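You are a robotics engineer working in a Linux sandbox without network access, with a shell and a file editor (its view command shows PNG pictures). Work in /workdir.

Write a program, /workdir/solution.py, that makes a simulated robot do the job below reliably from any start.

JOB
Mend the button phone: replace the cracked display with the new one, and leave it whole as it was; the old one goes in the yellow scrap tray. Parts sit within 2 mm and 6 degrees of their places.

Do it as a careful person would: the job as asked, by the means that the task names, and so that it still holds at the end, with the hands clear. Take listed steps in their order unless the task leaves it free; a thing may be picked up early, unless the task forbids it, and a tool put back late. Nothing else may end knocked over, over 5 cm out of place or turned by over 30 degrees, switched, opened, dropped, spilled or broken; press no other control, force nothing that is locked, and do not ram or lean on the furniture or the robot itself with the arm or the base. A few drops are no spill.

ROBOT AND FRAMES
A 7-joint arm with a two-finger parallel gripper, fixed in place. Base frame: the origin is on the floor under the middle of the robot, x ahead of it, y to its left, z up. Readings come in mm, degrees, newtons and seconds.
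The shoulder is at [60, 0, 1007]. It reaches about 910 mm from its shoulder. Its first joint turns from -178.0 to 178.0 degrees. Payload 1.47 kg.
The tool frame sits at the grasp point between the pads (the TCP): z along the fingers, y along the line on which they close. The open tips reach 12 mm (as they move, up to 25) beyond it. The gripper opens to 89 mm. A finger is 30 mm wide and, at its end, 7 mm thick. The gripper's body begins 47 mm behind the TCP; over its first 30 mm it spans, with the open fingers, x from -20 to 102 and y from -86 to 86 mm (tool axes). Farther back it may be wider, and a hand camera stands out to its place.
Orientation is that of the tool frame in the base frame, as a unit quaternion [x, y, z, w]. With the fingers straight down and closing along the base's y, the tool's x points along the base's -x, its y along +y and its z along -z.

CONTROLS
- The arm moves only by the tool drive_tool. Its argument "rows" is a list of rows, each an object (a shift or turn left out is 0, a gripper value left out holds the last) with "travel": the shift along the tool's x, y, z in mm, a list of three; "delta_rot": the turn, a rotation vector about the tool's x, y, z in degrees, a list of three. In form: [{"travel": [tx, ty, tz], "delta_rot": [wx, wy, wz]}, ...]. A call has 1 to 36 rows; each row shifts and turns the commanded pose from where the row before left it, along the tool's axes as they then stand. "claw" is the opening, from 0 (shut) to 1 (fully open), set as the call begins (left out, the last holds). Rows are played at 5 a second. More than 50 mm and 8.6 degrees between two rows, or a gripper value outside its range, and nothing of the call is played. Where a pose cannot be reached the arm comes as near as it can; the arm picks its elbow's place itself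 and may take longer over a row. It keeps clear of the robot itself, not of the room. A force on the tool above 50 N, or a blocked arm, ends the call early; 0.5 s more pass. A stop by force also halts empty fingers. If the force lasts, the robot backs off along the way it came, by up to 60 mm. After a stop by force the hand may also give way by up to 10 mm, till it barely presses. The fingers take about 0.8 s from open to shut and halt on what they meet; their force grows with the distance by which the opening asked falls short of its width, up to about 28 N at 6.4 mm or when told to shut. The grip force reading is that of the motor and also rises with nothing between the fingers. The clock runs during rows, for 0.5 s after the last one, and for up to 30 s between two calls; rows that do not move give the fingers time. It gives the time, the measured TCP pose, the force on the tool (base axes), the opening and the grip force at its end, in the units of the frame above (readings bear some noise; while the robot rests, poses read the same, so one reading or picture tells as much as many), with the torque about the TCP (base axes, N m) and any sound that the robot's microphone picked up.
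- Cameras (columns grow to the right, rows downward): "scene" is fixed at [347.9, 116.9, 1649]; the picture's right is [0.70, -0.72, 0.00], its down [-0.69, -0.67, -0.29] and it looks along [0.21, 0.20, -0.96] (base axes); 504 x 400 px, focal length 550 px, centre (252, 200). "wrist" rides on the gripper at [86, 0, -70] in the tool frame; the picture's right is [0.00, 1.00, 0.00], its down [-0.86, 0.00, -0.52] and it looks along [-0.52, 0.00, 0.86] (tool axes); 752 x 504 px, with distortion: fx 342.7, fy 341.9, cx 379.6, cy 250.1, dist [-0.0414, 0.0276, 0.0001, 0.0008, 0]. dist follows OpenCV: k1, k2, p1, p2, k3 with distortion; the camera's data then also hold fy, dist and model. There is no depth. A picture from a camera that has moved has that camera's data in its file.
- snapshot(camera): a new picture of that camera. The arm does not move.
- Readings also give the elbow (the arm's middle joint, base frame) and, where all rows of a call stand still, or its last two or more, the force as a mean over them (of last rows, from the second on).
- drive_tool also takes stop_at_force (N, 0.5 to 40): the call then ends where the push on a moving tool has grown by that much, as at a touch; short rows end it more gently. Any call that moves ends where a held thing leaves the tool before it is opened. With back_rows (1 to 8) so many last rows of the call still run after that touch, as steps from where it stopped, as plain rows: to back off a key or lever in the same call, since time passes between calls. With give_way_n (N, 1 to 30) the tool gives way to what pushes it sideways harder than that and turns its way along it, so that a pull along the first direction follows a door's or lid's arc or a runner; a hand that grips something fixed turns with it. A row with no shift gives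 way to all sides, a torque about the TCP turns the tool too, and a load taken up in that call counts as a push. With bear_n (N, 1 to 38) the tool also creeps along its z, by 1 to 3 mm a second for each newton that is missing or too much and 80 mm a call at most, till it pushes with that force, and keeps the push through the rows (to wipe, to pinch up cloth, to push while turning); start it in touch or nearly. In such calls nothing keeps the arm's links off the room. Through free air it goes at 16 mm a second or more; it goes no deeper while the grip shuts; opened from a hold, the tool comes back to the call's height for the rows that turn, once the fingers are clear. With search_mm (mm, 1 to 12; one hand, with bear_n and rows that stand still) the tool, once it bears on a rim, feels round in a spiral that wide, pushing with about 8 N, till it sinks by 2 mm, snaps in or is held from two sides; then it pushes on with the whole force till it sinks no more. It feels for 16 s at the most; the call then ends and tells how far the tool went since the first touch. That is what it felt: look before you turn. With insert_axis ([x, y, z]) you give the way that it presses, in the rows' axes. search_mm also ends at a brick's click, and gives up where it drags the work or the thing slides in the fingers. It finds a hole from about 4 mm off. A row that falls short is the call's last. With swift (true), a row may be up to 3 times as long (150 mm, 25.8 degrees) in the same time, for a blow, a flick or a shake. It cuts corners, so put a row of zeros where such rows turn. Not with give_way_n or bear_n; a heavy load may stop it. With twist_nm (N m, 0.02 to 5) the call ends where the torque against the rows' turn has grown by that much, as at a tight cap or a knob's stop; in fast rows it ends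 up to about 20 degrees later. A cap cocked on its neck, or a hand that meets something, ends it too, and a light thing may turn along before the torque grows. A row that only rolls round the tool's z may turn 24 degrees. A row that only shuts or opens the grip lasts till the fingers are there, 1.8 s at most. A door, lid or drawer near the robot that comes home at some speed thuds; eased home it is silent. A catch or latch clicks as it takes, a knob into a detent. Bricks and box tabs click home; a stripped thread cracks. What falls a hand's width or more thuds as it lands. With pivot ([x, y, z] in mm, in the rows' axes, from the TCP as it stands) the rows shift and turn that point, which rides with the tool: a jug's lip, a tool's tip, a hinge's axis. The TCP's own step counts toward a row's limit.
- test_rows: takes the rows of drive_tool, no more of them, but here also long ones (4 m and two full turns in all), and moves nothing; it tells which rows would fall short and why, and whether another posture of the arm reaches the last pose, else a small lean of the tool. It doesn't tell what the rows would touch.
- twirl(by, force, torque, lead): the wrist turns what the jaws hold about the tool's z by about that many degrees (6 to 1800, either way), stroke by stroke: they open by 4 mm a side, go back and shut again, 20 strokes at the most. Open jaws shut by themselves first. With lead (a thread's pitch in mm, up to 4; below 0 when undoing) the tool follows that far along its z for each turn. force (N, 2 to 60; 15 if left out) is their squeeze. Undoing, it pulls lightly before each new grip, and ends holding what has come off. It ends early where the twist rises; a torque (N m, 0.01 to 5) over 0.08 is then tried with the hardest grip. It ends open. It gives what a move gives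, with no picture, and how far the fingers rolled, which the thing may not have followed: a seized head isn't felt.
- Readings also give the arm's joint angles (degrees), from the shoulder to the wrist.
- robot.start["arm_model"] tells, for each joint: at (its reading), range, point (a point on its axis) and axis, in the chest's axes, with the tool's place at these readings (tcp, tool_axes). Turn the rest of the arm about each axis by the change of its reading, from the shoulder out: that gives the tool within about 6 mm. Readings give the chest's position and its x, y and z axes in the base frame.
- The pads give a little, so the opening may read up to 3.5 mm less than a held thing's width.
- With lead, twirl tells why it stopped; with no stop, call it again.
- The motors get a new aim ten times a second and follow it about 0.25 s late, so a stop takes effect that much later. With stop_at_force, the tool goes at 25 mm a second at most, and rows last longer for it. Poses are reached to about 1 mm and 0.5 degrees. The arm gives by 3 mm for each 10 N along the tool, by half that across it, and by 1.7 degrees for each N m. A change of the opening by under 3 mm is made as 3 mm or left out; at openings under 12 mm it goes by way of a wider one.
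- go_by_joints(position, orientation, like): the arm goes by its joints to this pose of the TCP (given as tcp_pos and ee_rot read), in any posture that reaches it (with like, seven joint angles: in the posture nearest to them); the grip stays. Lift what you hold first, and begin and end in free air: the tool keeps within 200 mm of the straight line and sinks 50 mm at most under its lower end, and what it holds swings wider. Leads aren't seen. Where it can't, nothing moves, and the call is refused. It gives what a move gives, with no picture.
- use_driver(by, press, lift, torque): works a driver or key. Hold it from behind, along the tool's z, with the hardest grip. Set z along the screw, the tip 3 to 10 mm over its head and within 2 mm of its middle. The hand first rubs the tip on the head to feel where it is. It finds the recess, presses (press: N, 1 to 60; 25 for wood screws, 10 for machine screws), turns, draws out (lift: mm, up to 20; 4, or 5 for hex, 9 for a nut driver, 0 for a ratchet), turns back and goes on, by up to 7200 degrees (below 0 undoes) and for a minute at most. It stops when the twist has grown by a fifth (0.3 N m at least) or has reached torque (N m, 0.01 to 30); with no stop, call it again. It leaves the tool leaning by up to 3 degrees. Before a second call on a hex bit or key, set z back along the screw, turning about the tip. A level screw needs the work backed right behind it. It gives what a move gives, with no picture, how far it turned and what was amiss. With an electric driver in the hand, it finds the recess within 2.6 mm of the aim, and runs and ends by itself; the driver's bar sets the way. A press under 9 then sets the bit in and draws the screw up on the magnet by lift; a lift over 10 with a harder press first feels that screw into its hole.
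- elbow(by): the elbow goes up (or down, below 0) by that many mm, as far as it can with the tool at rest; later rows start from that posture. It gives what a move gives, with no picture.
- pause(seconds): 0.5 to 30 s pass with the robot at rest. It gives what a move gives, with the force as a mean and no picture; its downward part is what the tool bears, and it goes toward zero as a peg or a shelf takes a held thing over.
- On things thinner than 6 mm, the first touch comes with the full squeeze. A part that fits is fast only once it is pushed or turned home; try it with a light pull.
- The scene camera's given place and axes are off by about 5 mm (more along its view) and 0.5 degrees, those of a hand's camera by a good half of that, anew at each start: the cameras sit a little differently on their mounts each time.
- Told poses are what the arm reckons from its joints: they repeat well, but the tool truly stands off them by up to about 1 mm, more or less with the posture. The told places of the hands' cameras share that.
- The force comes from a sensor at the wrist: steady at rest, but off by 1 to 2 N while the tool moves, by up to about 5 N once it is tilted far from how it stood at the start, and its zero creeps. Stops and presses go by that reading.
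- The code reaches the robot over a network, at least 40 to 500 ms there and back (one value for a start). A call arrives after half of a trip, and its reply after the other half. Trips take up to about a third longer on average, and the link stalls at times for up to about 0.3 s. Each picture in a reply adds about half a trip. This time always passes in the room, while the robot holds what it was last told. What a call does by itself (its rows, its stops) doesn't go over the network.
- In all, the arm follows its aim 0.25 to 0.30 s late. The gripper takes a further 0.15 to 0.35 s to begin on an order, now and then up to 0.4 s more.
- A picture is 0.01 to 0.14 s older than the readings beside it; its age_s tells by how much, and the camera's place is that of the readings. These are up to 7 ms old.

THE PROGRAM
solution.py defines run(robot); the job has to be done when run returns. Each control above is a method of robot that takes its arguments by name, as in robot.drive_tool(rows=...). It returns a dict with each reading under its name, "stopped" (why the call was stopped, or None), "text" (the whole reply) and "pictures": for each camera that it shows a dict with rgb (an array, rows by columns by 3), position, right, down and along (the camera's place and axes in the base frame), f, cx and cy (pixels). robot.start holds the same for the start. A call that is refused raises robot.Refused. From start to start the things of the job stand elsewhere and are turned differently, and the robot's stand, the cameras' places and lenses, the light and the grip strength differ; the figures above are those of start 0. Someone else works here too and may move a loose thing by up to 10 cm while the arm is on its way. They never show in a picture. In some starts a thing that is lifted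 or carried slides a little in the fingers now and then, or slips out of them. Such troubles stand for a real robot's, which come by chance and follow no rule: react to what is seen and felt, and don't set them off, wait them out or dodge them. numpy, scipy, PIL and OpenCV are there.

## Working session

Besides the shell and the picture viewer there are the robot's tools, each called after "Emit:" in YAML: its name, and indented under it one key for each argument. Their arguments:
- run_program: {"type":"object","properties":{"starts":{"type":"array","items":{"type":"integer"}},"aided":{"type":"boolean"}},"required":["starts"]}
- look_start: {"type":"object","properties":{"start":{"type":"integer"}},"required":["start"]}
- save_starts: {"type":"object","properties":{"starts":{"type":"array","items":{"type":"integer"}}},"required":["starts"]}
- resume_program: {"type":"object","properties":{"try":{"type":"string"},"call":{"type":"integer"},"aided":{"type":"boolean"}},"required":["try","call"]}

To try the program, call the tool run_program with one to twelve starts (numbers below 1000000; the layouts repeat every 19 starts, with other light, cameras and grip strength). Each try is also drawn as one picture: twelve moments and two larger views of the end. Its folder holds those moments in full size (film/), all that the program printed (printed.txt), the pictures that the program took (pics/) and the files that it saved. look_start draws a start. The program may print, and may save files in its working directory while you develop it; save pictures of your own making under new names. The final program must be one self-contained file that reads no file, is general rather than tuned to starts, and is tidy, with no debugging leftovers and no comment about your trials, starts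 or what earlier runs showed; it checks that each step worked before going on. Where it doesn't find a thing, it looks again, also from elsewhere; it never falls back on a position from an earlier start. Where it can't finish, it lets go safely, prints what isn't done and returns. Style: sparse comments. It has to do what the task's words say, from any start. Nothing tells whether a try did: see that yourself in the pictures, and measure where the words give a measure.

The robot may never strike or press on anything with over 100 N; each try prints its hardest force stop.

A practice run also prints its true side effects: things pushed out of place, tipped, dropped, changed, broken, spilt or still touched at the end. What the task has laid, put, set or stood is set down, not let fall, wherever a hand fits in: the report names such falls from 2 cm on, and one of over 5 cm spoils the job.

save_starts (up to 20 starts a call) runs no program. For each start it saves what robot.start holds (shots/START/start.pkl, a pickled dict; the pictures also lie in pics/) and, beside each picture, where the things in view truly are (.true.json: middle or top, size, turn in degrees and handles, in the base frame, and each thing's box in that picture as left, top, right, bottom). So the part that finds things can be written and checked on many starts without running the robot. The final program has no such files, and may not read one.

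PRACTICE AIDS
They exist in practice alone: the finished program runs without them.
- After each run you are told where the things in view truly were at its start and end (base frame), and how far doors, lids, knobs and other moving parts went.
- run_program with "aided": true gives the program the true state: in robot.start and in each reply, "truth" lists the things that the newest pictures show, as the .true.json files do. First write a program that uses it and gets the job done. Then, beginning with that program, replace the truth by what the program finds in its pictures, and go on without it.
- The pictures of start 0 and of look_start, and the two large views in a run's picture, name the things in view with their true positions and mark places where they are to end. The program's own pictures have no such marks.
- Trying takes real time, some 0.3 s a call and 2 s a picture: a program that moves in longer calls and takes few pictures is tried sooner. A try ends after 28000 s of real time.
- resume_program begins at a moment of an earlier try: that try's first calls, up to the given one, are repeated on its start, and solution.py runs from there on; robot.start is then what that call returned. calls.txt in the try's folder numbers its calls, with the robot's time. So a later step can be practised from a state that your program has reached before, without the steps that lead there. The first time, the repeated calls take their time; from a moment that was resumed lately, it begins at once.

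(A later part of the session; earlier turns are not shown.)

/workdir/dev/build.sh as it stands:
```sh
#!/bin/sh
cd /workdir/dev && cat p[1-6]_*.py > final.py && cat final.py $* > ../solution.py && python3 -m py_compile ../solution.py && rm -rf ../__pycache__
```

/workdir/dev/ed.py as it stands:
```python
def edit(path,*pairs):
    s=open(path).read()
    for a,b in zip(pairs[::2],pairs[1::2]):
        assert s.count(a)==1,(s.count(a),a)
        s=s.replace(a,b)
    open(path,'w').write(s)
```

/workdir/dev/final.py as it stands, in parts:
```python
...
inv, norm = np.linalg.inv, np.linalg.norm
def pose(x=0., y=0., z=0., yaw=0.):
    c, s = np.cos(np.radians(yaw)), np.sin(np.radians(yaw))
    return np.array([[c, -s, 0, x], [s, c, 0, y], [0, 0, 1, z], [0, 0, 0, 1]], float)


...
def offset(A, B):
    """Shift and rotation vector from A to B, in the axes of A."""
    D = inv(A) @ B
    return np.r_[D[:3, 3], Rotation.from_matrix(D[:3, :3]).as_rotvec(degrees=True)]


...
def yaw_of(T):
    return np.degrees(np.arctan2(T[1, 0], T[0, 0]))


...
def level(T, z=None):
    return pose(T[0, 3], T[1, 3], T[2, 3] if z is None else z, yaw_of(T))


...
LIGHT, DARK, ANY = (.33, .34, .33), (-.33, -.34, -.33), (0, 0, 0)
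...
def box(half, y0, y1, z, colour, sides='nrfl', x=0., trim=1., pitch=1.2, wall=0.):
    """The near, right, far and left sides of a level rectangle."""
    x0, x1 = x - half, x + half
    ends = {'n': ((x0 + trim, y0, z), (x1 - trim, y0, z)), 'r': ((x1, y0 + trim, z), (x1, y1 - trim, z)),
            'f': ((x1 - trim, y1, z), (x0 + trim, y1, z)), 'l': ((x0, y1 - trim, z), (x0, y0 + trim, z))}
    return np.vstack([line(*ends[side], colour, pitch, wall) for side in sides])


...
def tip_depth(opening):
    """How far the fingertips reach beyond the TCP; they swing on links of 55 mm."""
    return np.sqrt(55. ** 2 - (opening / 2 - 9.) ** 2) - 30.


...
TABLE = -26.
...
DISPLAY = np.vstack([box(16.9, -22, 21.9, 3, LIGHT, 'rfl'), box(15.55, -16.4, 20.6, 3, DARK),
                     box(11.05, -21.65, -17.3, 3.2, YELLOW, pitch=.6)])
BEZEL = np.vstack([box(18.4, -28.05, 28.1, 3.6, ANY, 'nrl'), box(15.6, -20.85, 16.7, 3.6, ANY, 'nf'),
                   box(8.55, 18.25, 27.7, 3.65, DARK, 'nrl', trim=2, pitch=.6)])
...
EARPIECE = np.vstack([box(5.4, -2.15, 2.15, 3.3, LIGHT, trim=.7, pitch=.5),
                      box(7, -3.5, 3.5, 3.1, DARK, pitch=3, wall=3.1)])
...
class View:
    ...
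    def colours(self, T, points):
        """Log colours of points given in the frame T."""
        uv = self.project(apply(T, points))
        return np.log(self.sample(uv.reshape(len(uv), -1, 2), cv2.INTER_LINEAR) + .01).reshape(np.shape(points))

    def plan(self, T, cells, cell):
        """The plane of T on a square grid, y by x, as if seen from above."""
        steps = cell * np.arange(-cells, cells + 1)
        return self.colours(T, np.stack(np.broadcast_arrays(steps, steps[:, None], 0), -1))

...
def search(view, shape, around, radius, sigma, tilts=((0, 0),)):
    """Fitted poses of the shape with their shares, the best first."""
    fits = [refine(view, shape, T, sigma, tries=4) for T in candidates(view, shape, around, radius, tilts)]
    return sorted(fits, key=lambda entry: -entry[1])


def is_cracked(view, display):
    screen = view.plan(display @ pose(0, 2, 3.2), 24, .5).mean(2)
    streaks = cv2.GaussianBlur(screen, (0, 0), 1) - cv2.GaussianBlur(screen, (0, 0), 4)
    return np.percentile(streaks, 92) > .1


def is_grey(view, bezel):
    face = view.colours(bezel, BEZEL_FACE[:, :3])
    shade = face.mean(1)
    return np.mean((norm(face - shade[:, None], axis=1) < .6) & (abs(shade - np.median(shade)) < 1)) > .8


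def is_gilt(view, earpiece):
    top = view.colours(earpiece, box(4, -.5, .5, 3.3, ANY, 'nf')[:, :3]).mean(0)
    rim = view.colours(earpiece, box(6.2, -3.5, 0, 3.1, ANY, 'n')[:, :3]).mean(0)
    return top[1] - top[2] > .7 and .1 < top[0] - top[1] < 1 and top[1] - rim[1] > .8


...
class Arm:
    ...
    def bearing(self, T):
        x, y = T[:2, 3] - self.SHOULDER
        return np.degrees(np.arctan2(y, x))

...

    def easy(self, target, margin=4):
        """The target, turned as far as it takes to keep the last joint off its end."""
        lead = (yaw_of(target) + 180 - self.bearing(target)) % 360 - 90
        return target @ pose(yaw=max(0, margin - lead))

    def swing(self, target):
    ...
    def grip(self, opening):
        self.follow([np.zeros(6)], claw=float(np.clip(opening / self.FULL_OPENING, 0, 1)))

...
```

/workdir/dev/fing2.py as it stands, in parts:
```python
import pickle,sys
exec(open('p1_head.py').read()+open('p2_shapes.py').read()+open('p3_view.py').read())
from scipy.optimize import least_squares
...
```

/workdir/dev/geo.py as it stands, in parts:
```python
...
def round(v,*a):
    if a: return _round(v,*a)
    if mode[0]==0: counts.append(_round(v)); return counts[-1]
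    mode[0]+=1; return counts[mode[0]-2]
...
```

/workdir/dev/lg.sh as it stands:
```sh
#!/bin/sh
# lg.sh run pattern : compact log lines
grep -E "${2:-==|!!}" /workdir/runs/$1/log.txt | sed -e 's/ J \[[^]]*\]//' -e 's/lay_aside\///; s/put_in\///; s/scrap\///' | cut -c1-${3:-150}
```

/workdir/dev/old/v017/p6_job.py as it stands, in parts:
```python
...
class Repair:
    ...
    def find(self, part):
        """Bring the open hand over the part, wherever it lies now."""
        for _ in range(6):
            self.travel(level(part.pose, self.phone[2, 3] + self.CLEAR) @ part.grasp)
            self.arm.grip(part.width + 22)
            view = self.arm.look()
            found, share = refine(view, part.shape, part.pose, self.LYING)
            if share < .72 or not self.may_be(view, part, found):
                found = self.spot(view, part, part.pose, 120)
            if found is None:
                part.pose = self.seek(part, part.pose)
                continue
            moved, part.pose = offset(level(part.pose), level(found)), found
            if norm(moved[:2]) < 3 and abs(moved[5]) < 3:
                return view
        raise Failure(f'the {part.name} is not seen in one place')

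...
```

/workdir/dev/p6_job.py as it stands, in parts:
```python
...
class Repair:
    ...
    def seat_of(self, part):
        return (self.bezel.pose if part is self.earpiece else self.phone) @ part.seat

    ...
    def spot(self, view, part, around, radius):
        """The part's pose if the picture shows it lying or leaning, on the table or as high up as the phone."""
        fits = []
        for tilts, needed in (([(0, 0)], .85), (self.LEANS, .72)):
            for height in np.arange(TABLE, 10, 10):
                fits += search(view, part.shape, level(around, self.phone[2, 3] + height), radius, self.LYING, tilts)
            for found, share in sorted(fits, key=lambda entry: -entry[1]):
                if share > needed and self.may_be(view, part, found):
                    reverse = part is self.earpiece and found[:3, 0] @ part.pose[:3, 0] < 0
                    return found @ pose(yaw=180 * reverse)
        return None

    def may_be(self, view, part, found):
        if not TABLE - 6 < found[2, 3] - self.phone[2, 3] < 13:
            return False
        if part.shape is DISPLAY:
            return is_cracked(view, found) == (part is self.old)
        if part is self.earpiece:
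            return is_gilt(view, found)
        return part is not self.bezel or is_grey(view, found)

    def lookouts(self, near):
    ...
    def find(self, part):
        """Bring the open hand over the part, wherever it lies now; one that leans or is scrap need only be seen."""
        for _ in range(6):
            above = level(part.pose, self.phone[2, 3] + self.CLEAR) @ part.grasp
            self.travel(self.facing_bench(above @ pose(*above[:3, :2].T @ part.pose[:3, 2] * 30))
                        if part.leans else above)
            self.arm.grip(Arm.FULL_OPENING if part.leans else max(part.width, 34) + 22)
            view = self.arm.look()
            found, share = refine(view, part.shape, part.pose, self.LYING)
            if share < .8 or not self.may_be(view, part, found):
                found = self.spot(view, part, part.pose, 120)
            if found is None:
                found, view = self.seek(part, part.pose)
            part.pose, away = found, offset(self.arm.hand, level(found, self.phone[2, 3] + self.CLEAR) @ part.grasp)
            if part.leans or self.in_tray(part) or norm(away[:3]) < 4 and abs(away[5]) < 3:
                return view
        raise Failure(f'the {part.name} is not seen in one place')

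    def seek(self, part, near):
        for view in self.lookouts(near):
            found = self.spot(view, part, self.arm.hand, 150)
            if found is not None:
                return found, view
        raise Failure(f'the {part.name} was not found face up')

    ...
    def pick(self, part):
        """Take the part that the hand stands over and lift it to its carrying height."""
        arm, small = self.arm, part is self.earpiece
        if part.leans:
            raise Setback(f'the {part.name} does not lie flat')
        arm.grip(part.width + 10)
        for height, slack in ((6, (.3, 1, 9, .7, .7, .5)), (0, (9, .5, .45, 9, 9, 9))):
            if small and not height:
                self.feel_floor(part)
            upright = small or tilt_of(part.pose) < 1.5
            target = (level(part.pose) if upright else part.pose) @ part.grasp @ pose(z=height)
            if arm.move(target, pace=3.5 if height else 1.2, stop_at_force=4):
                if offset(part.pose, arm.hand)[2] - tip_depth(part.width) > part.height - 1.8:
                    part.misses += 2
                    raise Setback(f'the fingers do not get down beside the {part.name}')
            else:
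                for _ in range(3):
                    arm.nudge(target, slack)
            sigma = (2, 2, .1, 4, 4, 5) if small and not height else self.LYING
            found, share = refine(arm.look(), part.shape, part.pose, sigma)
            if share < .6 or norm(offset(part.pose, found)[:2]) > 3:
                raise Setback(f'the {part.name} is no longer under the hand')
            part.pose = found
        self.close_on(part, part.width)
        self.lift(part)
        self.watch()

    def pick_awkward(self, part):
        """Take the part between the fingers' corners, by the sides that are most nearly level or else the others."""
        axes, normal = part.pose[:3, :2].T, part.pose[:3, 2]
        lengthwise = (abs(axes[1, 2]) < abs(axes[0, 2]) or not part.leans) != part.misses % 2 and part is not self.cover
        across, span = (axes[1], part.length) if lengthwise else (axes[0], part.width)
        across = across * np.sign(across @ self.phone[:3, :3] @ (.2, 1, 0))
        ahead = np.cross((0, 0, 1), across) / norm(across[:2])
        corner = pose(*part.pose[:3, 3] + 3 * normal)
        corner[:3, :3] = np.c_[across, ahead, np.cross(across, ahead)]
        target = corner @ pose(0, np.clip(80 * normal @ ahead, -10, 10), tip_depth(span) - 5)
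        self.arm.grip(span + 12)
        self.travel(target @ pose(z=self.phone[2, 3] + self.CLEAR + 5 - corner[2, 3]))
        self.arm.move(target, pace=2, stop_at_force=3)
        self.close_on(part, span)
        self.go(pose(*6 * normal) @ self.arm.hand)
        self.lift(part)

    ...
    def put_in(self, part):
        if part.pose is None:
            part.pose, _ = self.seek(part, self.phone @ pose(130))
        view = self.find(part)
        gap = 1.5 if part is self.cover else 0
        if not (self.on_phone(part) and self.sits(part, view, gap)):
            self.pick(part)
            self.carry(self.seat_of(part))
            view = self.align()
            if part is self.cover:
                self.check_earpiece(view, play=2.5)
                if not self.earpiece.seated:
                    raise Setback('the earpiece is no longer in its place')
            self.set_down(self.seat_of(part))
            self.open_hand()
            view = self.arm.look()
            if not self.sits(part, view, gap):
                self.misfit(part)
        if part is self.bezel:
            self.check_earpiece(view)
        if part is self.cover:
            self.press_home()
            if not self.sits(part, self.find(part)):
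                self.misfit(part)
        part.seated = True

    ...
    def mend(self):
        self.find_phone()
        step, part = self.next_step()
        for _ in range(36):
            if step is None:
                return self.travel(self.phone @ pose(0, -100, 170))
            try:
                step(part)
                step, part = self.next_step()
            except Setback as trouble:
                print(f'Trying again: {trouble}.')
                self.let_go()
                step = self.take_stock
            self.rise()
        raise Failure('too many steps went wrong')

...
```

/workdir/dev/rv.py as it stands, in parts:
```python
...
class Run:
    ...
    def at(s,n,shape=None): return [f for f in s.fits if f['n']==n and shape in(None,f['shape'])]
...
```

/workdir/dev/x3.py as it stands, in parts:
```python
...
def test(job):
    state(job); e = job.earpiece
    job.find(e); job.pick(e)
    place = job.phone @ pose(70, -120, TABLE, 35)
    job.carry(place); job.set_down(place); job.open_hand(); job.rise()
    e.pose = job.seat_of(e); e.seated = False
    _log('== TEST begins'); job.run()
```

```bash
cd /workdir/dev && ./lg.sh 026_start11 "." 165 | sed -n -e '/TESTDROP (.lay_aside., .bezel/,$p' | grep -v -E "spot:search|/travel| rise |find \[|let_go|take_stock" | sed -e '/STEP scrap/,/STEP put_in earp/d' | cut -c1-135 | head -100
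```

```text
!! SETBACK ("TESTDROP ('lay_aside', 'bezel') at -0 19",)
      truth display bezel [-0.0 18.8 3.2 -2.0] 1
      truth earpiece [0.7 40.7 7.2 -1.0] 1
      truth cracked display [-0.7 19.5 1.2 -0.0] 0
== POCKET True
== STEP lay_aside bezel
   v27 find BEZEL 0.97 [0.05 19.19 0.90 1.64 -0.04 -1.93] hand [0.02 -3.11 -50.42 1.53 0.03 0.13] 
105 222s pick [0.1 22.2 51.3 0.1 -0.0 -2.1] F [0.3 -0.4 -0.6] w 47.6 0.0
106 225s pick [0.2 20.5 30.8 1.3 0.2 -2.1] F [0.0 -0.2 -0.1] w 47.6 0.1
   v28 pick BEZEL 0.95 [-0.26 19.36 1.01 1.87 0.12 -1.97] hand [-0.34 -1.85 -29.78 0.55 -0.06 0.09] 
108 228s pick [-1.0 21.5 25.1 2.1 0.3 -1.7] F [-0.2 -0.2 -0.1] w 47.6 0.0
   v29 pick BEZEL 0.97 [-0.94 19.25 0.97 1.85 0.09 -1.90] hand [0.28 -3.12 -24.06 -0.23 -0.17 -0.20] 
110 231s pick/close_on [-0.2 21.5 24.9 2.0 0.1 -1.7] F [0.4 -0.4 -0.2] w 36.8 11.1
111 233s pick/lift [-0.2 21.2 33.6 2.0 0.1 -1.7] F [0.2 -0.1 -0.3] w 36.8 11.3
      truth display bezel [-0.7 16.7 12.2 -1.0] 2
      truth earpiece [-4.3 40.0 16.2 -0.0] 6
      truth cracked display [-0.7 19.5 1.2 -1.0] 0
   v30 pick/watch BEZEL 0.85 [-0.33 18.13 9.50 1.48 -0.01 -1.62] hand [0.02 -3.94 -24.01 -0.56 -0.16 0.08] 
      truth display bezel [-0.1 -33.5 11.2 -0.0] 1
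      truth earpiece [-4.3 -10.9 14.2 2.0] 6
   v31 watch BEZEL 0.88 [0.05 -32.23 8.34 0.12 0.53 -0.07] hand [0.01 -4.01 -24.08 -0.03 0.47 0.18] 
115 242s set_down [-0.6 -28.7 24.1 0.1 -0.0 -0.3] F [0.3 -0.2 0.0] w 36.8 10.7 TOUCH
116 244s open_hand [-0.7 -28.6 24.1 0.1 -0.0 -0.3] F [0.3 -0.2 -0.3] w 46.3 0.0
      truth display bezel [-1.5 -33.5 1.2 -0.0] 0
      truth earpiece [-5.0 -11.6 5.2 2.0] 6
   v32 find BEZEL 0.94 [-0.56 -32.80 -0.61 0.27 -0.61 -0.24] hand [-0.55 -3.48 -51.83 0.16 -0.57 -0.50] 
   v32 check_earpiece/pocket_filled BEZEL 0.94 [-0.56 -32.80 -0.60 0.27 -0.61 -0.24] hand [-0.55 -3.48 -51.82 0.16 -0.57 -0.50] 
   v32 check_earpiece/pocket_filled EARPIECE 0.63 [0.74 -10.27 3.27 -0.76 10.88 -1.92] hand [0.85 19.05 -48.00 -0.84 10.93 -2.19] 
== POCKET False
== STEP lay_aside earpiece
121 253s seek_room [-0.1 -29.4 51.2 0.1 -0.0 0.3] F [0.2 -0.1 -0.1] w 88.3 0.1
   v34 find EARPIECE 0.62 [-2.53 -9.85 3.25 0.73 0.37 -2.78] hand [-2.52 -0.30 -49.98 0.69 0.26 -2.17] 
   v35 find EARPIECE 0.94 [-4.89 -9.59 2.88 0.82 4.02 1.06] hand [-0.05 -0.35 -49.65 0.85 4.27 0.03] 
   v35 pocket_filled BEZEL 0.93 [-0.79 -32.70 -1.03 0.26 -0.61 -0.30] hand [3.62 -23.53 -53.57 0.23 -0.36 -1.33] 
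   v35 pocket_filled EARPIECE 0.66 [0.74 -9.89 2.84 0.19 6.79 -0.00] hand [5.58 -0.75 -49.72 0.23 7.04 -1.03] 
== POCKET False
132 276s pick [-5.1 -9.3 52.5 0.0 -0.3 1.0] F [0.2 -0.2 -0.4] w 24.4 0.1
133 279s pick [-5.1 -10.0 34.6 0.0 -0.3 1.0] F [0.3 -0.5 0.2] w 24.4 0.0
   v36 pick EARPIECE 0.88 [-4.76 -10.62 4.05 0.53 5.60 1.24] hand [0.17 -0.67 -30.58 0.57 5.85 0.21] 
135 284s pick/feel_floor [-4.9 -9.6 28.2 -0.0 -0.1 1.0] F [0.2 -0.3 0.5] w 24.4 0.0 TOUCH
136 285s pick [-5.1 -10.1 28.9 -0.1 0.0 1.4] F [-0.2 0.0 0.4] w 24.4 0.1
      truth display bezel [-0.8 -34.2 1.2 1.0] 0
   v37 pick EARPIECE 0.89 [-5.83 -10.41 3.43 2.64 5.48 1.94] hand [-0.74 -0.24 -25.50 2.81 5.40 0.56] 
138 288s pick/close_on [-4.9 -9.3 30.0 0.0 0.1 1.4] F [0.4 1.0 2.3] w 11.6 0.6
!! SETBACK ('the fingers did not close on the earpiece',)
      truth display bezel [-2.9 -34.9 2.2 -0.0] 3
      truth earpiece [-3.6 -11.6 4.2 -0.0] 5
== STEP lay_aside earpiece
145 299s seek_room [-5.7 -9.9 52.6 0.0 0.1 1.9] F [0.4 0.2 -0.2] w 88.8 0.0
   v40 find EARPIECE 0.87 [-3.73 -11.24 3.08 -1.07 4.01 -0.15] hand [-0.46 0.23 -49.55 -0.96 3.96 -0.15] 
   v40 pocket_filled BEZEL 0.73 [-2.25 -33.91 -0.22 0.27 -0.61 -0.27] hand [1.03 -22.43 -52.89 0.37 -0.66 -0.28] 
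   v40 pocket_filled EARPIECE 0.87 [-3.61 -11.65 3.62 -1.51 1.88 -1.49] hand [-0.34 -0.18 -49.01 -1.40 1.84 -1.50] 
== POCKET False
153 317s pick [-3.2 -11.4 52.6 -0.1 0.0 0.0] F [0.3 -0.1 -0.3] w 23.7 0.0
154 319s pick [-4.0 -11.0 34.8 -0.1 0.0 0.0] F [0.5 0.3 0.3] w 23.7 0.0
   v41 pick EARPIECE 0.88 [-3.44 -11.21 2.89 -1.50 4.35 0.02] hand [0.60 -0.12 -31.93 -1.40 4.31 0.02] 
156 324s pick/feel_floor [-3.9 -10.8 28.0 -0.3 -0.0 0.0] F [0.1 0.0 0.6] w 23.7 0.1 TOUCH
157 326s pick [-2.7 -11.7 29.2 -0.1 0.0 0.0] F [0.6 0.3 -0.4] w 23.7 0.1
      truth display bezel [-2.2 -35.6 1.2 -0.0] 0
      truth earpiece [-3.6 -13.0 5.2 -0.0] 4
   v42 pick EARPIECE 0.88 [-3.35 -11.54 3.09 2.23 4.21 -0.65] hand [-0.59 0.24 -26.13 2.34 4.16 -0.65] 
159 328s pick/close_on [-3.5 -11.8 29.2 0.4 -0.0 0.0] F [0.7 -0.1 -0.2] w 14.0 6.0
160 330s pick/lift [-3.7 -11.9 34.4 0.4 -0.0 0.0] F [0.1 -0.4 -0.8] w 14.0 6.0
      truth display bezel [-2.2 -35.6 1.2 2.0] 0
      truth earpiece [-3.6 -13.0 10.2 1.0] 3
   v43 pick/watch EARPIECE 0.98 [-3.87 -11.80 8.30 -0.86 2.91 0.12] hand [-0.15 -0.09 -26.13 -1.22 2.93 0.11] 
!! SETBACK ('the earpiece slipped out',)
      truth earpiece [-14.9 -79.5 -16.8 1.0] 0
   v77 find EARPIECE 0.91 [-14.84 -77.64 -18.35 4.05 2.32 2.57] hand [-0.08 -0.68 -70.98 4.22 2.16 0.20] 
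284 626s pick [-14.7 -76.8 52.6 -0.1 0.1 2.4] F [0.4 -0.3 -0.3] w 23.7 0.1
285 628s pick [-14.4 -77.2 18.8 -0.1 0.1 2.4] F [0.1 -0.1 0.3] w 23.7 0.1 TOUCH
!! SETBACK ('the fingers do not get down beside the earpiece',)
== STEP lay_aside earpiece
292 640s seek_room [-15.2 -77.4 52.8 0.2 0.0 2.9] F [0.2 -0.5 -0.1] w 88.3 0.0
   v80 find EARPIECE 0.95 [-14.77 -77.44 -17.84 4.08 1.28 2.10] hand [-1.41 -1.40 -71.27 4.03 1.64 1.20] 
   v80 pocket_filled BEZEL 0.96 [0.11 25.27 0.21 0.33 -0.06 0.06] hand [15.18 101.08 -53.43 0.27 0.32 -0.83] 
   v80 pocket_filled EARPIECE 0.76 [1.34 44.25 4.07 12.27 1.32 1.39] hand [16.74 120.05 -49.60 12.22 1.61 0.46] 
== POCKET False
300 657s pick_awkward [-13.9 -76.1 53.4 0.1 -0.4 0.9] F [0.2 -0.1 0.0] w 25.6 0.0
302 663s pick_awkward [-14.1 -84.0 19.2 -0.0 1.2 1.9] F [0.0 0.2 0.4] w 25.6 0.1 TOUCH
303 664s pick_awkward/close_on [-14.1 -84.0 19.2 -0.2 1.1 1.9] F [0.1 0.4 -0.3] w 11.6 0.1
!! SETBACK ('the fingers did not close on the earpiece',)
== STEP lay_aside earpiece
310 676s seek_room [-14.3 -77.5 52.9 -0.2 0.1 2.1] F [0.0 -0.4 -0.1] w 88.3 0.0
   v83 find EARPIECE 0.93 [-14.71 -76.86 -19.37 4.77 1.30 1.85] hand [0.16 0.38 -72.60 4.64 1.38 -0.27] 
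   v83 pocket_filled BEZEL 0.92 [0.22 25.05 0.26 0.34 -0.05 -0.05] hand [18.90 101.72 -53.29 0.19 0.11 -2.17] 
   v83 pocket_filled EARPIECE 0.76 [1.42 43.94 4.12 11.48 -0.03 1.22] hand [20.82 120.56 -49.49 11.32 -0.07 -0.91] 
== POCKET False
318 692s pick_awkward [-15.1 -77.4 53.1 0.2 -0.2 2.1] F [-0.1 -0.5 0.4] w 18.3 0.1
320 702s pick_awkward [-12.7 -79.5 17.9 3.9 -3.4 91.6] F [0.1 -0.5 0.5] w 18.3 0.0 TOUCH
321 704s pick_awkward/close_on [-12.7 -79.6 17.9 4.2 -3.8 91.5] F [0.2 -0.5 0.3] w 5.2 0.1
!! SETBACK ('the fingers did not close on the earpiece',)
== STEP lay_aside earpiece
327 718s seek_room [-14.4 -76.7 52.7 -0.1 0.1 1.9] F [0.1 -0.3 -0.3] w 88.3 0.0
   v86 find EARPIECE 0.91 [-14.83 -77.51 -18.13 3.90 1.73 1.67] hand [0.82 1.04 -71.35 4.15 1.56 -0.08] 
   v86 pocket_filled BEZEL 0.95 [-0.08 25.06 0.22 0.32 -0.05 0.04] hand [18.67 103.04 -52.57 0.54 -0.17 -1.72] 
   v86 pocket_filled EARPIECE 0.75 [1.10 44.25 4.07 14.56 1.08 1.59] hand [20.44 122.16 -48.64 14.80 0.74 -0.14] 
== POCKET False
335 734s pick_awkward [-15.5 -78.3 53.2 -0.2 0.1 1.8] F [0.0 0.0 0.3] w 25.6 0.1
337 740s pick_awkward [-13.0 -82.9 19.2 0.1 1.5 1.8] F [-0.3 -0.2 0.9] w 25.6 0.1 TOUCH
```

```bash
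cd /workdir/dev && ./lg.sh 026_start12 "." 165 | sed -n -e '/TESTDROP (.scrap/,$p' | cut -c1-150 | head -24;  ./lg.sh 026_start40 "." 165 | sed -n -e '/TESTDROP (.scrap/,$p' | grep -v -E "spot:search|/travel| rise |find \[|let_go|take_stock|seek_room|streaks" | cut -c1-135 | head -48
```

```text
!! SETBACK ("TESTDROP ('scrap', 'cracked display') at -102 8",)
125 216s let_go/open_hand [-101.8 6.3 35.7 0.2 0.2 6.7] F [0.0 -0.4 0.1] w 47.2 0.1
126 218s rise [-102.0 5.4 51.1 0.2 0.2 6.6] F [0.0 0.3 0.2] w 47.2 0.1
127 219s take_stock/find/travel [-101.8 7.6 51.2 -0.3 -0.1 6.7] F [0.0 0.1 0.1] w 47.2 0.2
128 221s take_stock/find [-101.8 7.6 51.3 -0.3 -0.1 6.7] F [0.0 0.1 0.1] w 56.3 0.1
      truth cracked display [-80.0 9.7 -24.6 177.1] 180
   v37 take_stock/find DISPLAY 0.08 [-101.47 11.41 8.21 0.75 -0.28 7.12] hand [0.72 4.01 -43.06 1.04 -0.22 0.37] 
   v37 take_stock/find/spot:search DISPLAY 0.38 [24.61 -19.43 -28.22 -0.40 2.38 -88.80] hand [122.24 -41.24 -79.96 -0.12 2.78 -95.54] [0.38 0.33 0.32 
   v37 take_stock/find/spot:search DISPLAY 0.36 [16.46 -24.53 -18.23 -2.49 6.95 -87.00] hand [113.56 -45.40 -69.97 -1.96 7.53 -93.72] [0.36 0.34 0.34 
   v37 take_stock/find/spot:search DISPLAY 0.36 [7.42 -29.01 -4.35 3.25 1.07 91.26] hand [104.09 -48.86 -56.09 3.59 0.72 84.51] [0.36 0.34 0.32 0.30 0
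   v37 take_stock/find/spot:search DISPLAY 0.39 [0.63 -32.76 2.95 4.70 1.58 91.70] hand [96.92 -51.83 -48.79 5.04 1.14 84.96] [0.39 0.39 0.37 0.36 0.2
   v37 take_stock/find/spot:search DISPLAY 0.37 [11.39 -23.30 -16.20 -5.52 19.32 -80.78] hand [108.67 -43.59 -67.93 -4.28 20.23 -87.40] [0.37 0.33 0.2
   v37 take_stock/find/spot:search DISPLAY 0.35 [8.99 -30.86 -11.54 -19.67 5.85 176.31] hand [105.42 -50.84 -63.29 -18.43 6.31 169.65] [0.35 0.33 0.29
   v37 take_stock/find/spot:search DISPLAY 0.42 [4.66 -28.95 -5.08 -6.10 15.68 -82.84] hand [101.34 -48.47 -56.81 -5.09 16.58 -89.49] [0.42 0.34 0.34 
   v37 take_stock/find/spot:search DISPLAY 0.43 [-5.59 -34.32 5.24 -10.51 23.90 -79.21] hand [90.55 -52.66 -46.50 -9.06 25.16 -85.76] [0.43 0.35 0.34 
130 245s find/seek/lookouts [-101.8 7.6 51.3 -0.3 -0.1 6.7] F [0.1 0.0 0.1] w 88.8 0.1
131 247s seek/lookouts/travel [-101.7 7.6 110.4 -0.3 -0.1 6.7] F [-0.2 0.2 0.0] w 88.8 0.0
132 248s seek/lookouts/travel [-102.6 -0.4 109.3 0.1 0.2 5.6] F [-0.1 0.1 0.1] w 88.8 0.1
   v38 find/seek/spot:search DISPLAY 0.48 [3.10 -23.17 -20.83 -0.59 0.34 89.53] hand [103.43 -33.21 -129.69 -0.80 0.26 83.91] [0.48 0.38 0.35 0.32 0.3
   v38 find/seek/spot:search DISPLAY 0.48 [2.49 -23.54 -19.61 -0.71 1.41 89.33] hand [102.78 -33.52 -128.47 -0.86 1.33 83.70] [0.48 0.38 0.35 0.34 0.3
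   v38 find/seek/spot:search DISPLAY 0.47 [-6.45 -30.88 -2.24 13.16 1.58 93.16] hand [93.10 -39.91 -111.13 12.80 0.83 87.58] [0.47 0.43 0.37 0.34 0.30
   v38 find/seek/spot:search DISPLAY 0.45 [-43.39 144.04 8.59 -5.08 1.11 -121.49] hand [73.43 137.80 -100.67 -4.94 1.16 -127.11] [0.45 0.43 0.43 0.42 
   v38 find/seek/spot:search DISPLAY 0.47 [8.83 -25.68 -15.61 -7.14 18.08 -83.95] hand [108.86 -36.26 -124.44 -6.24 18.41 -89.54] [0.47 0.37 0.37 0.36
   v38 find/seek/spot:search DISPLAY 0.50 [7.19 -26.76 -12.65 -8.40 18.16 -84.24] hand [107.11 -37.17 -121.49 -7.51 18.55 -89.82] [0.50 0.41 0.39 0.36
!! SETBACK ("TESTDROP ('scrap', 'cracked display') at -102 8",)
      truth cracked display [-76.5 10.5 -24.6 174.1] 180
128 272s find/seek/lookouts [-101.6 7.4 51.5 -0.1 0.3 7.0] F [-0.1 -0.4 -0.5] w 88.9 0.1
      truth torch lens [355.0 -110.5 -20.6 0.1] 0
      truth port cover [425.0 -109.7 -22.6 0.1] 0
== STEP lay_aside cracked display
   v46 find DISPLAY 0.50 [158.78 121.77 -5.98 -9.61 1.83 88.31] hand [15.56 24.02 -138.36 -9.82 2.28 88.46] 
158 576s find/seek/lookouts [142.7 96.8 132.1 0.4 -0.2 -0.1] F [-0.1 -0.5 -0.3] w 88.9 0.0
   v48 find DISPLAY 0.10 [156.77 150.02 -18.09 9.21 -1.18 -90.07] hand [-45.29 30.56 -123.57 6.34 5.33 2.56] 
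169 652s find/seek/lookouts [123.7 106.4 105.4 0.1 -0.2 -92.8] F [-0.4 -0.7 -0.1] w 88.9 0.1
176 706s pick_awkward [155.5 0.6 109.7 -0.2 0.1 0.3] F [-0.2 -0.2 -0.1] w 56.0 0.2
179 712s pick_awkward [152.3 105.8 89.0 0.5 -2.4 -2.1] F [0.1 -0.7 0.0] w 56.0 0.1 out of reach, approached as far as the arm can: row 
180 713s pick_awkward/close_on [152.4 105.8 88.8 0.4 -2.3 -2.0] F [0.1 -0.7 -0.1] w 39.9 0.1
!! SETBACK ('the fingers did not close on the cracked display',)
186 736s find/seek/lookouts [151.3 106.3 87.6 0.5 -2.4 -2.1] F [0.2 -0.2 0.0] w 88.9 0.2
== STEP lay_aside cracked display
   v53 find DISPLAY 0.37 [166.15 148.19 -18.51 -15.09 -4.35 76.82] hand [49.72 55.66 -196.54 -15.26 -4.32 76.96] 
198 808s find/seek/lookouts [116.5 92.1 177.9 0.1 0.1 -0.1] F [-0.1 -0.3 0.0] w 88.9 0.1
206 901s pick_awkward [240.0 -9.6 110.3 -0.0 -0.1 0.1] F [-0.2 -0.5 0.0] w 56.0 0.0
209 907s pick_awkward [188.7 72.7 97.0 0.0 5.5 7.3] F [-0.1 -0.8 -0.2] w 56.0 0.1 out of reach, approached as far as the arm can: row 8
210 908s pick_awkward/close_on [188.5 72.7 97.1 -0.0 5.3 7.5] F [-0.2 -0.9 -0.1] w 39.9 0.0
!! SETBACK ('the fingers did not close on the cracked display',)
== STEP lay_aside cracked display
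   v59 find DISPLAY 0.40 [155.19 154.32 -30.28 47.85 -43.76 82.75] hand [18.28 55.00 -162.66 47.76 -43.50 83.05] 
224 970s find/seek/lookouts [136.7 98.7 132.1 0.3 0.0 -0.2] F [-0.2 -0.7 -0.2] w 88.9 0.1
   v61 find DISPLAY 0.06 [155.72 153.63 -23.79 12.79 4.30 -102.46] hand [-47.05 29.29 -130.51 4.55 10.45 -9.79] 
235 1057s find/seek/lookouts [123.0 107.8 106.3 0.5 -0.2 -93.1] F [-0.2 -0.2 -0.1] w 88.9 0.1
   v63 find DISPLAY 0.08 [158.26 155.47 -25.76 12.74 6.34 -106.09] hand [-50.54 32.48 -131.51 3.65 11.75 -13.94] 
249 1154s find/seek/lookouts [123.6 106.5 105.7 -0.0 -0.0 -92.6] F [-0.7 -0.4 0.1] w 88.9 0.0
260 1276s pick_awkward [240.0 -10.2 110.9 0.2 -0.3 -0.2] F [-0.7 -0.5 0.1] w 45.8 0.1
263 1286s pick_awkward [177.7 100.2 84.0 1.7 -1.4 82.6] F [-0.2 -0.3 -0.3] w 45.8 0.0 out of reach, approached as far as the arm can: r
264 1287s pick_awkward/close_on [177.8 100.2 84.3 1.7 -1.4 82.6] F [-0.4 -0.1 -0.1] w 30.1 0.0
!! SETBACK ('the fingers did not close on the cracked display',)
270 1316s find/seek/lookouts [171.6 103.0 78.9 1.3 -1.3 61.3] F [-0.2 -0.5 0.0] w 88.9 0.0
280 1414s find/seek/lookouts [152.5 96.4 106.4 -0.3 -0.0 61.0] F [-0.4 -0.3 0.0] w 88.9 0.0
== STEP lay_aside cracked display
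   v75 find DISPLAY 0.51 [159.23 127.18 -2.18 -14.41 7.53 88.29] hand [25.68 31.63 -155.24 -14.69 7.81 88.42] 
296 1544s pick_awkward [133.4 94.6 152.8 0.4 -0.0 -0.1] F [-0.6 -0.5 0.2] w 45.8 0.1
!! SETBACK ('the hand met something on its way',)
      truth new display [132.9 -21.8 -13.6 1.1] 0
      truth display rest [171.8 -76.1 -21.6 1.1] 0
304 1589s find/seek/lookouts [158.6 114.0 50.6 1.8 -1.9 3.0] F [-0.5 -0.6 0.1] w 88.9 0.0
315 1672s find/seek/lookouts [123.8 106.8 106.6 -0.0 -0.0 -92.6] F [-0.4 -0.5 -0.2] w 88.9 0.0
== STEP lay_aside cracked display
   v81 find DISPLAY 0.37 [157.64 156.18 -32.59 4.11 -15.18 -94.97] hand [49.51 63.80 -214.50 4.18 -15.29 -94.83] 
330 1758s find/seek/lookouts [108.4 92.3 181.8 0.0 0.1 -0.1] F [-0.3 -0.7 0.0] w 88.9 0.1
   v83 find DISPLAY 0.06 [155.36 154.44 -22.46 12.38 5.30 -103.32] hand [-48.40 30.09 -128.80 4.02 10.92 -11.24] 
341 1841s find/seek/lookouts [123.0 107.3 106.2 0.1 -0.0 -92.5] F [-0.5 -0.1 0.0] w 88.9 0.2
```

```bash
cd /workdir && python3 -c "
import cv2,numpy as np
a=cv2.imread('runs/026_start12/v037.png');b=cv2.imread('runs/026_start40/v036.png')
cv2.imwrite('pics/a.png',np.hstack([a,b]))"; grep -E "^   v3[0-9] " runs/026_start40/log.txt | cut -c1-60 | uniq -w7
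```

```text
   v30 scrap/find DISPLAY 0.99 [-0.50 21.13 -0.14 -0.08 -0.1
   v31 scrap/pick DISPLAY 0.94 [-0.34 21.13 -0.55 0.03 0.02 
   v32 scrap/pick DISPLAY 0.98 [-0.24 21.30 -0.17 0.12 0.07 
   v33 scrap/pick/watch DISPLAY 0.87 [0.41 21.12 9.78 0.65 0
   v34 take_stock/find DISPLAY 0.05 [-102.44 9.26 9.76 1.35 
   v35 find/seek/spot:search DISPLAY 0.49 [4.27 -21.65 -23.1
   v36 find/seek/spot:search DISPLAY 0.47 [5.20 -21.85 -21.6
   v37 find/seek/spot:search DISPLAY 0.99 [133.60 -19.81 -16
   v38 find/seek/spot:search DISPLAY 0.57 [-181.33 -141.33 -
   v39 find/seek/spot:search DISPLAY 0.83 [136.09 -16.45 -19
```

View /workdir/pics/a.png

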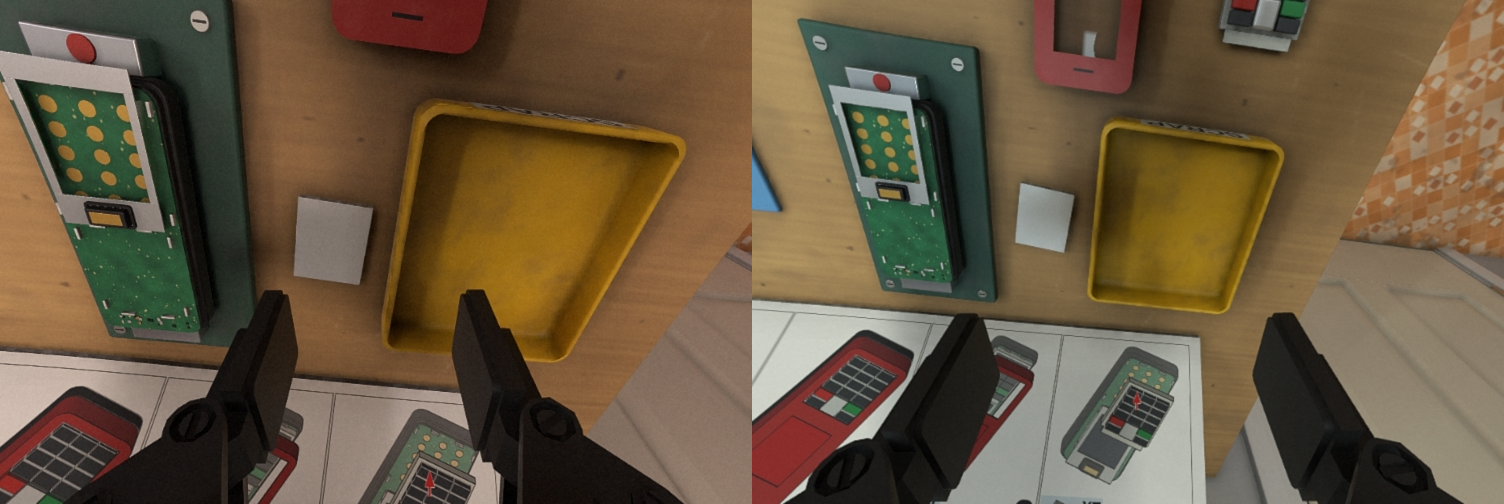

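```bash
cd /workdir/dev && python3 - <<'E'
from ed import edit
edit('p2_shapes.py', '''BEZEL = np.vstack(''', '''DISPLAY_BACK = box(17, -22, 22, 3, ANY, wall=3)
BEZEL = np.vstack(''')
edit('p4_find.py', '''def is_grey(''', '''def is_blank(view, display):
    face = view.plan(display @ pose(z=3), 7, 2.)
    colour = np.median(face, (0, 1))
    return norm(colour - colour.mean()) < .6 and np.percentile(norm(face - colour, axis=2), 90) < .6


def is_grey(''')
edit('p5_arm.py', '''    def easy(self, target, margin=4):
        """The target, turned as far as it takes to keep the last joint off its end."""
        lead = (yaw_of(target) + 180 - self.bearing(target)) % 360 - 90
        return target @ pose(yaw=max(0, margin - lead))
''', '''    def lead(self, T):
        """How far the hand is turned to the left of the arm; near 0 the last joint meets its end."""
        return (yaw_of(T) + 180 - self.bearing(T)) % 360 - 90

    def easy(self, target, margin=4):
        return target @ pose(yaw=max(0, margin - self.lead(target)))

    def handier(self, target):
        """The target, or the same with the fingers changing places."""
        return target if -18 < self.lead(target) < 162 else target @ pose(yaw=180)
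''')
edit('p6_job.py', '''        fits = []
        for tilts, needed in (([(0, 0)], .85), (self.LEANS, .72)):
            for height in np.arange(TABLE, 10, 10):
                fits += search(view, part.shape, level(around, self.phone[2, 3] + height), radius, self.LYING, tilts)
            for found, share in sorted(fits, key=lambda entry: -entry[1]):
                if share > needed and self.may_be(view, part, found):
                    reverse = part is self.earpiece and found[:3, 0] @ part.pose[:3, 0] < 0
                    return found @ pose(yaw=180 * reverse)
        return None

    def may_be(self, view, part, found):
        if not TABLE - 6 < found[2, 3] - self.phone[2, 3] < 13:
            return False
        if part.shape is DISPLAY:
            return is_cracked(view, found) == (part is self.old)
        if part is self.earpiece:
            return is_gilt(view, found)
        return part is not self.bezel or is_grey(view, found)
''', '''        shapes = (DISPLAY, DISPLAY_BACK) if part is self.old else (part.shape,)
        planes = [level(around, self.phone[2, 3] + height) for height in np.arange(TABLE, 10, 10)]
        fits = []
        for tilts, needed in (([(0, 0)], .85), (self.LEANS, .72)):
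            fits += [(*entry, shape) for shape, plane in product(shapes, planes)
                     for entry in search(view, shape, plane, radius, self.LYING, tilts)]
            for found, share, shape in sorted(fits, key=lambda entry: (entry[2] is DISPLAY_BACK, -entry[1])):
                if share > needed and self.may_be(view, part, shape, found):
                    part.shape = shape
                    if part is self.earpiece and found[:3, 0] @ part.pose[:3, 0] < 0:
                        return found @ pose(yaw=180)
                    return self.arm.handier(found) if shape is DISPLAY_BACK else found
        return None

    def may_be(self, view, part, shape, found):
        _, y, z = offset(self.phone, found)[:3]
        # Behind the jig stands the leaflet with its drawings of the parts.
        if y > 92 or not TABLE - 6 < z < 13:
            return False
        if shape is DISPLAY:
            return is_cracked(view, found) == (part is self.old)
        return all(test(view, found) for kind, test in ((DISPLAY_BACK, is_blank), (EARPIECE, is_gilt), (BEZEL, is_grey))
                   if shape is kind)
''', '''not self.may_be(view, part, found):
                found = self.spot(view, part, part.pose, 120)
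            if found is None:
                found, view = self.seek(part, part.pose)
''', '''not self.may_be(view, part, part.shape, found):
                found = self.spot(view, part, part.pose, 120)
            if found is None:
                part.pose = self.seek(part, part.pose)
                continue
''', '''                return found, view
''', '''                return found
''', '''part.pose, _ = self.seek(''', '''part.pose = self.seek(''', '''        across = across * np.sign(across @ self.phone[:3, :3] @ (.2, 1, 0))
        ahead = np.cross((0, 0, 1), across) / norm(across[:2])
        corner = pose(*part.pose[:3, 3] + 3 * normal)
        corner[:3, :3] = np.c_[across, ahead, np.cross(across, ahead)]
        target = corner @ pose(0, np.clip(80 * normal @ ahead, -10, 10), tip_depth(span) - 5)
''', '''        ahead = np.cross((0, 0, 1), across) / norm(across[:2])
        corner = pose(*part.pose[:3, 3] + 3 * normal)
        corner[:3, :3] = np.c_[across, ahead, np.cross(across, ahead)]
        target = self.arm.handier(corner @ pose(0, np.clip(80 * normal @ ahead, -10, 10), tip_depth(span) - 5))
''', "for _ in range(36):", "for _ in range(70):",
'''        arm.grip(part.width + 10)
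        for height, slack''', '''        # After a miss on the board, try the gap between the keypad's guides.
        shift = offset(part.pose @ part.grasp, self.seat_of(self.keypad) @ self.keypad.grasp)[:2]
        shift *= part.misses % 2 and norm(shift) < 14 and not small
        arm.grip(part.width + 10)
        for height, slack''', "@ part.grasp @ pose(z=height)", "@ part.grasp @ pose(0, shift[1], height)")
E
./build.sh hooks.py drops.py; awk 'length>120' final.py; sed -n 1,40p rv.py
```

```text
"""rv.py run scale cols n1 n2:SHAPE n3:all ...  draws logged fits"""
from t1 import *
import os
exec(open('/workdir/dev/draw.py').read())
from ortho import save
class Run:
    def __init__(s,name):
        s.dir=glob.glob(f'/workdir/runs/{name}')[0] if glob.glob(f'/workdir/runs/{name}') else sorted(glob.glob(f'/workdir/runs/{name}*'))[0];d=pickle.load(open(s.dir+'/fits.pkl','rb'));s.fits,s.pics=d['fits'],d['pics']
    def pic(s,n): return dict(s.pics[n-1],rgb=cv2.imread(f'{s.dir}/v{n:03d}.png')[...,::-1])
    def view(s,f): return View(s.pic(f['n']),f['camera'],f['blocks'])
    def at(s,n,shape=None): return [f for f in s.fits if f['n']==n and shape in(None,f['shape'])]
if __name__=='__main__':
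    r=Run(sys.argv[1]);ims=[];sc=float(sys.argv[2])
    for a in sys.argv[4:]:
        if '/' in a: nm,a=a.split('/');r=Run(nm)
        n,_,sh=a.partition(':');n=int(n)
        if sh=='all' or ',' in sh:
            im=r.pic(n)['rgb'][::-1,::-1,::-1]
            if ',' in sh: b=eval(sh);im=cv2.resize(im[b[1]:b[3],b[0]:b[2]].copy(),None,fx=sc,fy=sc,interpolation=cv2.INTER_CUBIC)
            else: im=cv2.resize(im.copy(),None,fx=.6,fy=.6,interpolation=cv2.INTER_AREA)
            im=np.uint8(255*(im/255)**.8);cv2.putText(im,str(n),(3,14),0,.5,(255,255,0));ims.append(im);continue
        F=r.at(n,sh or None);f=max([g for g in F if g['shape']==F[0]['shape']],key=lambda f:f['q'])
        ims.append(draw(r.view(f),[(globals()[f['shape']],f['T'])],sc*(.5 if f['shape'] in('COVER','JIG','BOARD') else 1),22,f"{n} {f['q']:.2f}"))
    save('a',ims,int(sys.argv[3]))
```

```bash
cd /workdir/dev && python3 - <<'E'
from ed import edit
edit('p4_find.py', '''    face = view.plan(display @ pose(z=3), 7, 2.)
    colour = np.median(face, (0, 1))
    return norm(colour - colour.mean()) < .6 and np.percentile(norm(face - colour, axis=2), 90) < .6
''', '''    face = view.colours(display, list(product(range(-14, 15, 4), range(-19, 20, 2), [3])))
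    colour, around = np.median(face, 0), np.median(view.colours(display, box(23, -28, 28, 0, ANY)[:, :3]).mean(1))
    even = np.percentile(norm(face - colour, axis=1), 97) < .7
    return even and norm(colour - colour.mean()) < .6 and colour.mean() > around - .3
''')
E
./build.sh hooks.py drops.py; cat t1.py | head -12; cat > t9.py <<'E'
from rv import *
for name,ns in (('026_start12',range(37,47)),('026_start40',range(34,46))):
  r=Run(name)
  for n in ns:
    F=r.at(n)
    if not F: continue
    f=F[0];v=r.view(f);ph=f['phone']
    fits=[e for h in (-26,-16) for e in search(v,DISPLAY_BACK,level(f['hand'],ph[2,3]+h),150,Repair.LYING)]
    out=[]
    for T,q in sorted(fits,key=lambda e:-e[1])[:4]:
        face=v.colours(T, list(product(range(-14, 15, 4), range(-19, 20, 2), [3])));c=np.median(face,0)
        if q>.6 and not any(norm(T[:3,3]-U[:3,3])<3 for U in out):
            out.append(T);print(name,n,round(q,2),offset(ph,T).round(1),is_blank(v,T),np.percentile(norm(face-c,axis=1),97).round(2),norm(c-c.mean()).round(2),(c.mean()-np.median(v.colours(T, box(23, -28, 28, 0, ANY)[:, :3]).mean(1))).round(2))
E
python3 t9.py
```

```text
import pickle,sys,json,glob,time
exec(''.join(open(f).read() for f in sorted(glob.glob('/workdir/dev/p[1-4]_*.py'))))
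cv2.setNumThreads(1)
def truth(s):
    T={}
    for f in glob.glob(f'/workdir/shots/{s%19}/**/*.true.json',recursive=True)+glob.glob(f'/workdir/shots/{s%19+19}/**/*.true.json',recursive=True):
        j=json.load(open(f))
        for t in (j['things'] if isinstance(j,dict) else j): T[t['name']]=t
    return T
if __name__=='__main__':
  for s in eval(sys.argv[1]):
    d=pickle.load(open(f'/workdir/shots/{s}/start.pkl','rb'));c=truth(s)['front cover']['centre'];G=pose(c[0],c[1],766,-45)Traceback (most recent call last):
  File "/workdir/dev/t9.py", line 8, in <module>
    fits=[e for h in (-26,-16) for e in search(v,DISPLAY_BACK,level(f['hand'],ph[2,3]+h),150,Repair.LYING)]
                                                                                             ^^^^^^
NameError: name 'Repair' is not defined
```

```bash
cd /workdir/dev && sed -i 's/Repair.LYING/(5,5,5,4,4,5)/' t9.py && python3 t9.py
```

```text
026_start12 37 1.0 [-8.020e+01  1.120e+01 -2.720e+01 -1.000e-01  4.600e+00  1.765e+02] True 0.32 0.23 1.23
026_start12 38 1.0 [-80.1  10.9 -28.    0.    4.7 176.5] True 0.37 0.24 1.23
026_start12 39 1.0 [-79.4  12.  -29.4  -2.3  -0.5  -3.6] False 0.71 0.25 1.08
026_start12 40 1.0 [-83.7  13.6 -32.9   0.6  -0.6  -3.6] True 0.48 0.23 1.49
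026_start12 40 1.0 [134.1  12.1 -22.7   0.5   0.8 -15.5] False 4.05 0.1 -2.12
026_start12 41 1.0 [-79.4  13.7 -29.2  -0.5   4.9 176.1] True 0.21 0.28 1.36
026_start12 42 1.0 [-84.3  19.9 -35.5  -1.2   0.7  -2.8] True 0.25 0.23 1.36
026_start12 42 0.99 [-83.5  16.4 -33.3  -1.7  -2.8 175.7] True 0.29 0.23 1.31
026_start12 43 0.74 [-3.611e+02 -8.930e+01 -2.430e+01  2.000e-01 -3.000e+00 -1.474e+02] False 1.02 1.08 0.15
026_start12 43 0.71 [-381.5  -77.6  -20.4   -0.6   -4.9  120.1] False 1.11 1.12 -0.04
026_start12 44 0.83 [-114.7 -113.    -7.5   -0.9    3.3  -88.9] False 1.97 1.1 -0.26
026_start12 44 0.82 [-109.5 -111.9  -10.3   -6.5   14.   -85.4] False 2.06 1.04 -0.23
026_start12 45 0.97 [-24.7 -22.9 -33.9   0.4  -1.7  -0.4] False 2.32 0.83 -1.42
026_start12 45 0.97 [128.8   9.3 -16.8   0.9   2.1 164.2] False 2.91 0.09 -1.55
026_start12 46 1.0 [128.1  10.  -18.3  -1.4   0.7 -15.4] False 3.89 0.14 -1.5
026_start12 46 0.97 [  -5.2 -138.8  -27.    -5.    -9.2   87.6] False 4.05 0.11 -0.87
026_start40 34 1.0 [-76.2  12.1 -27.3  -0.    4.3 173.5] True 0.3 0.09 1.21
026_start40 35 1.0 [-76.1  12.3 -27.7  -0.4   4.4 173.4] True 0.35 0.09 1.25
026_start40 36 1.0 [-75.7  12.7 -29.3  -2.4  -0.5  -6.8] False 0.72 0.06 1.21
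026_start40 37 1.0 [-79.4  14.6 -32.3   0.1  -0.8  -6.4] True 0.66 0.07 1.48
026_start40 37 0.99 [140.4 -17.1 -24.9   0.6   0.9   1.2] False 5.24 0.18 -2.11
026_start40 38 1.0 [-7.610e+01  1.390e+01 -2.800e+01 -1.000e-01  5.200e+00  1.733e+02] True 0.11 0.08 1.47
026_start40 39 1.0 [-79.8  20.7 -34.8  -1.3   0.   -5.8] True 0.17 0.08 1.4
026_start40 39 1.0 [ -96.2 -157.7  -13.2   -4.3   -1.7 -179.4] False 1.85 0.81 0.05
026_start40 40 0.73 [-3.602e+02 -9.100e+01 -2.320e+01 -1.800e+00  1.000e-01  3.250e+01] False 1.06 0.95 0.17
026_start40 40 0.62 [-3.995e+02 -2.300e+01 -2.660e+01 -2.000e-01 -4.000e-01 -5.810e+01] False 1.02 1.07 -0.13
026_start40 41 0.94 [-183.7 -136.1  -13.7   -6.9    4.2 -178.5] False 3.89 0.15 -0.71
026_start40 41 0.89 [-178.4 -137.1  -39.4    9.3    4.4   91.5] False 3.43 0.18 -0.59
026_start40 41 0.86 [-182.5 -126.8  -19.4   -6.3   14.9  178.1] False 3.69 0.19 -0.46
026_start40 42 1.0 [ -24.1  -22.7  -31.9   -3.2   -1.4 -179.2] False 2.32 0.95 -0.66
026_start40 42 0.99 [ 133.   -19.5  -16.1    0.8   -0.9 -179.1] False 4.79 0.06 -1.69
026_start40 42 0.97 [-18.4 -24.6 -26.3  -5.4   9.3   3.4] False 2.26 0.91 0.22
026_start40 43 0.98 [ 133.1  -20.   -15.3   -0.3    0.9 -179.3] False 5.19 0.14 -2.04
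026_start40 43 0.96 [134.2 -13.1 -24.    0.8   0.2   0.7] False 4.75 0.14 -2.02
026_start40 44 0.99 [127.5 -17.6 -23.9  -0.3  -0.    1.2] False 4.76 0.06 -1.7
```

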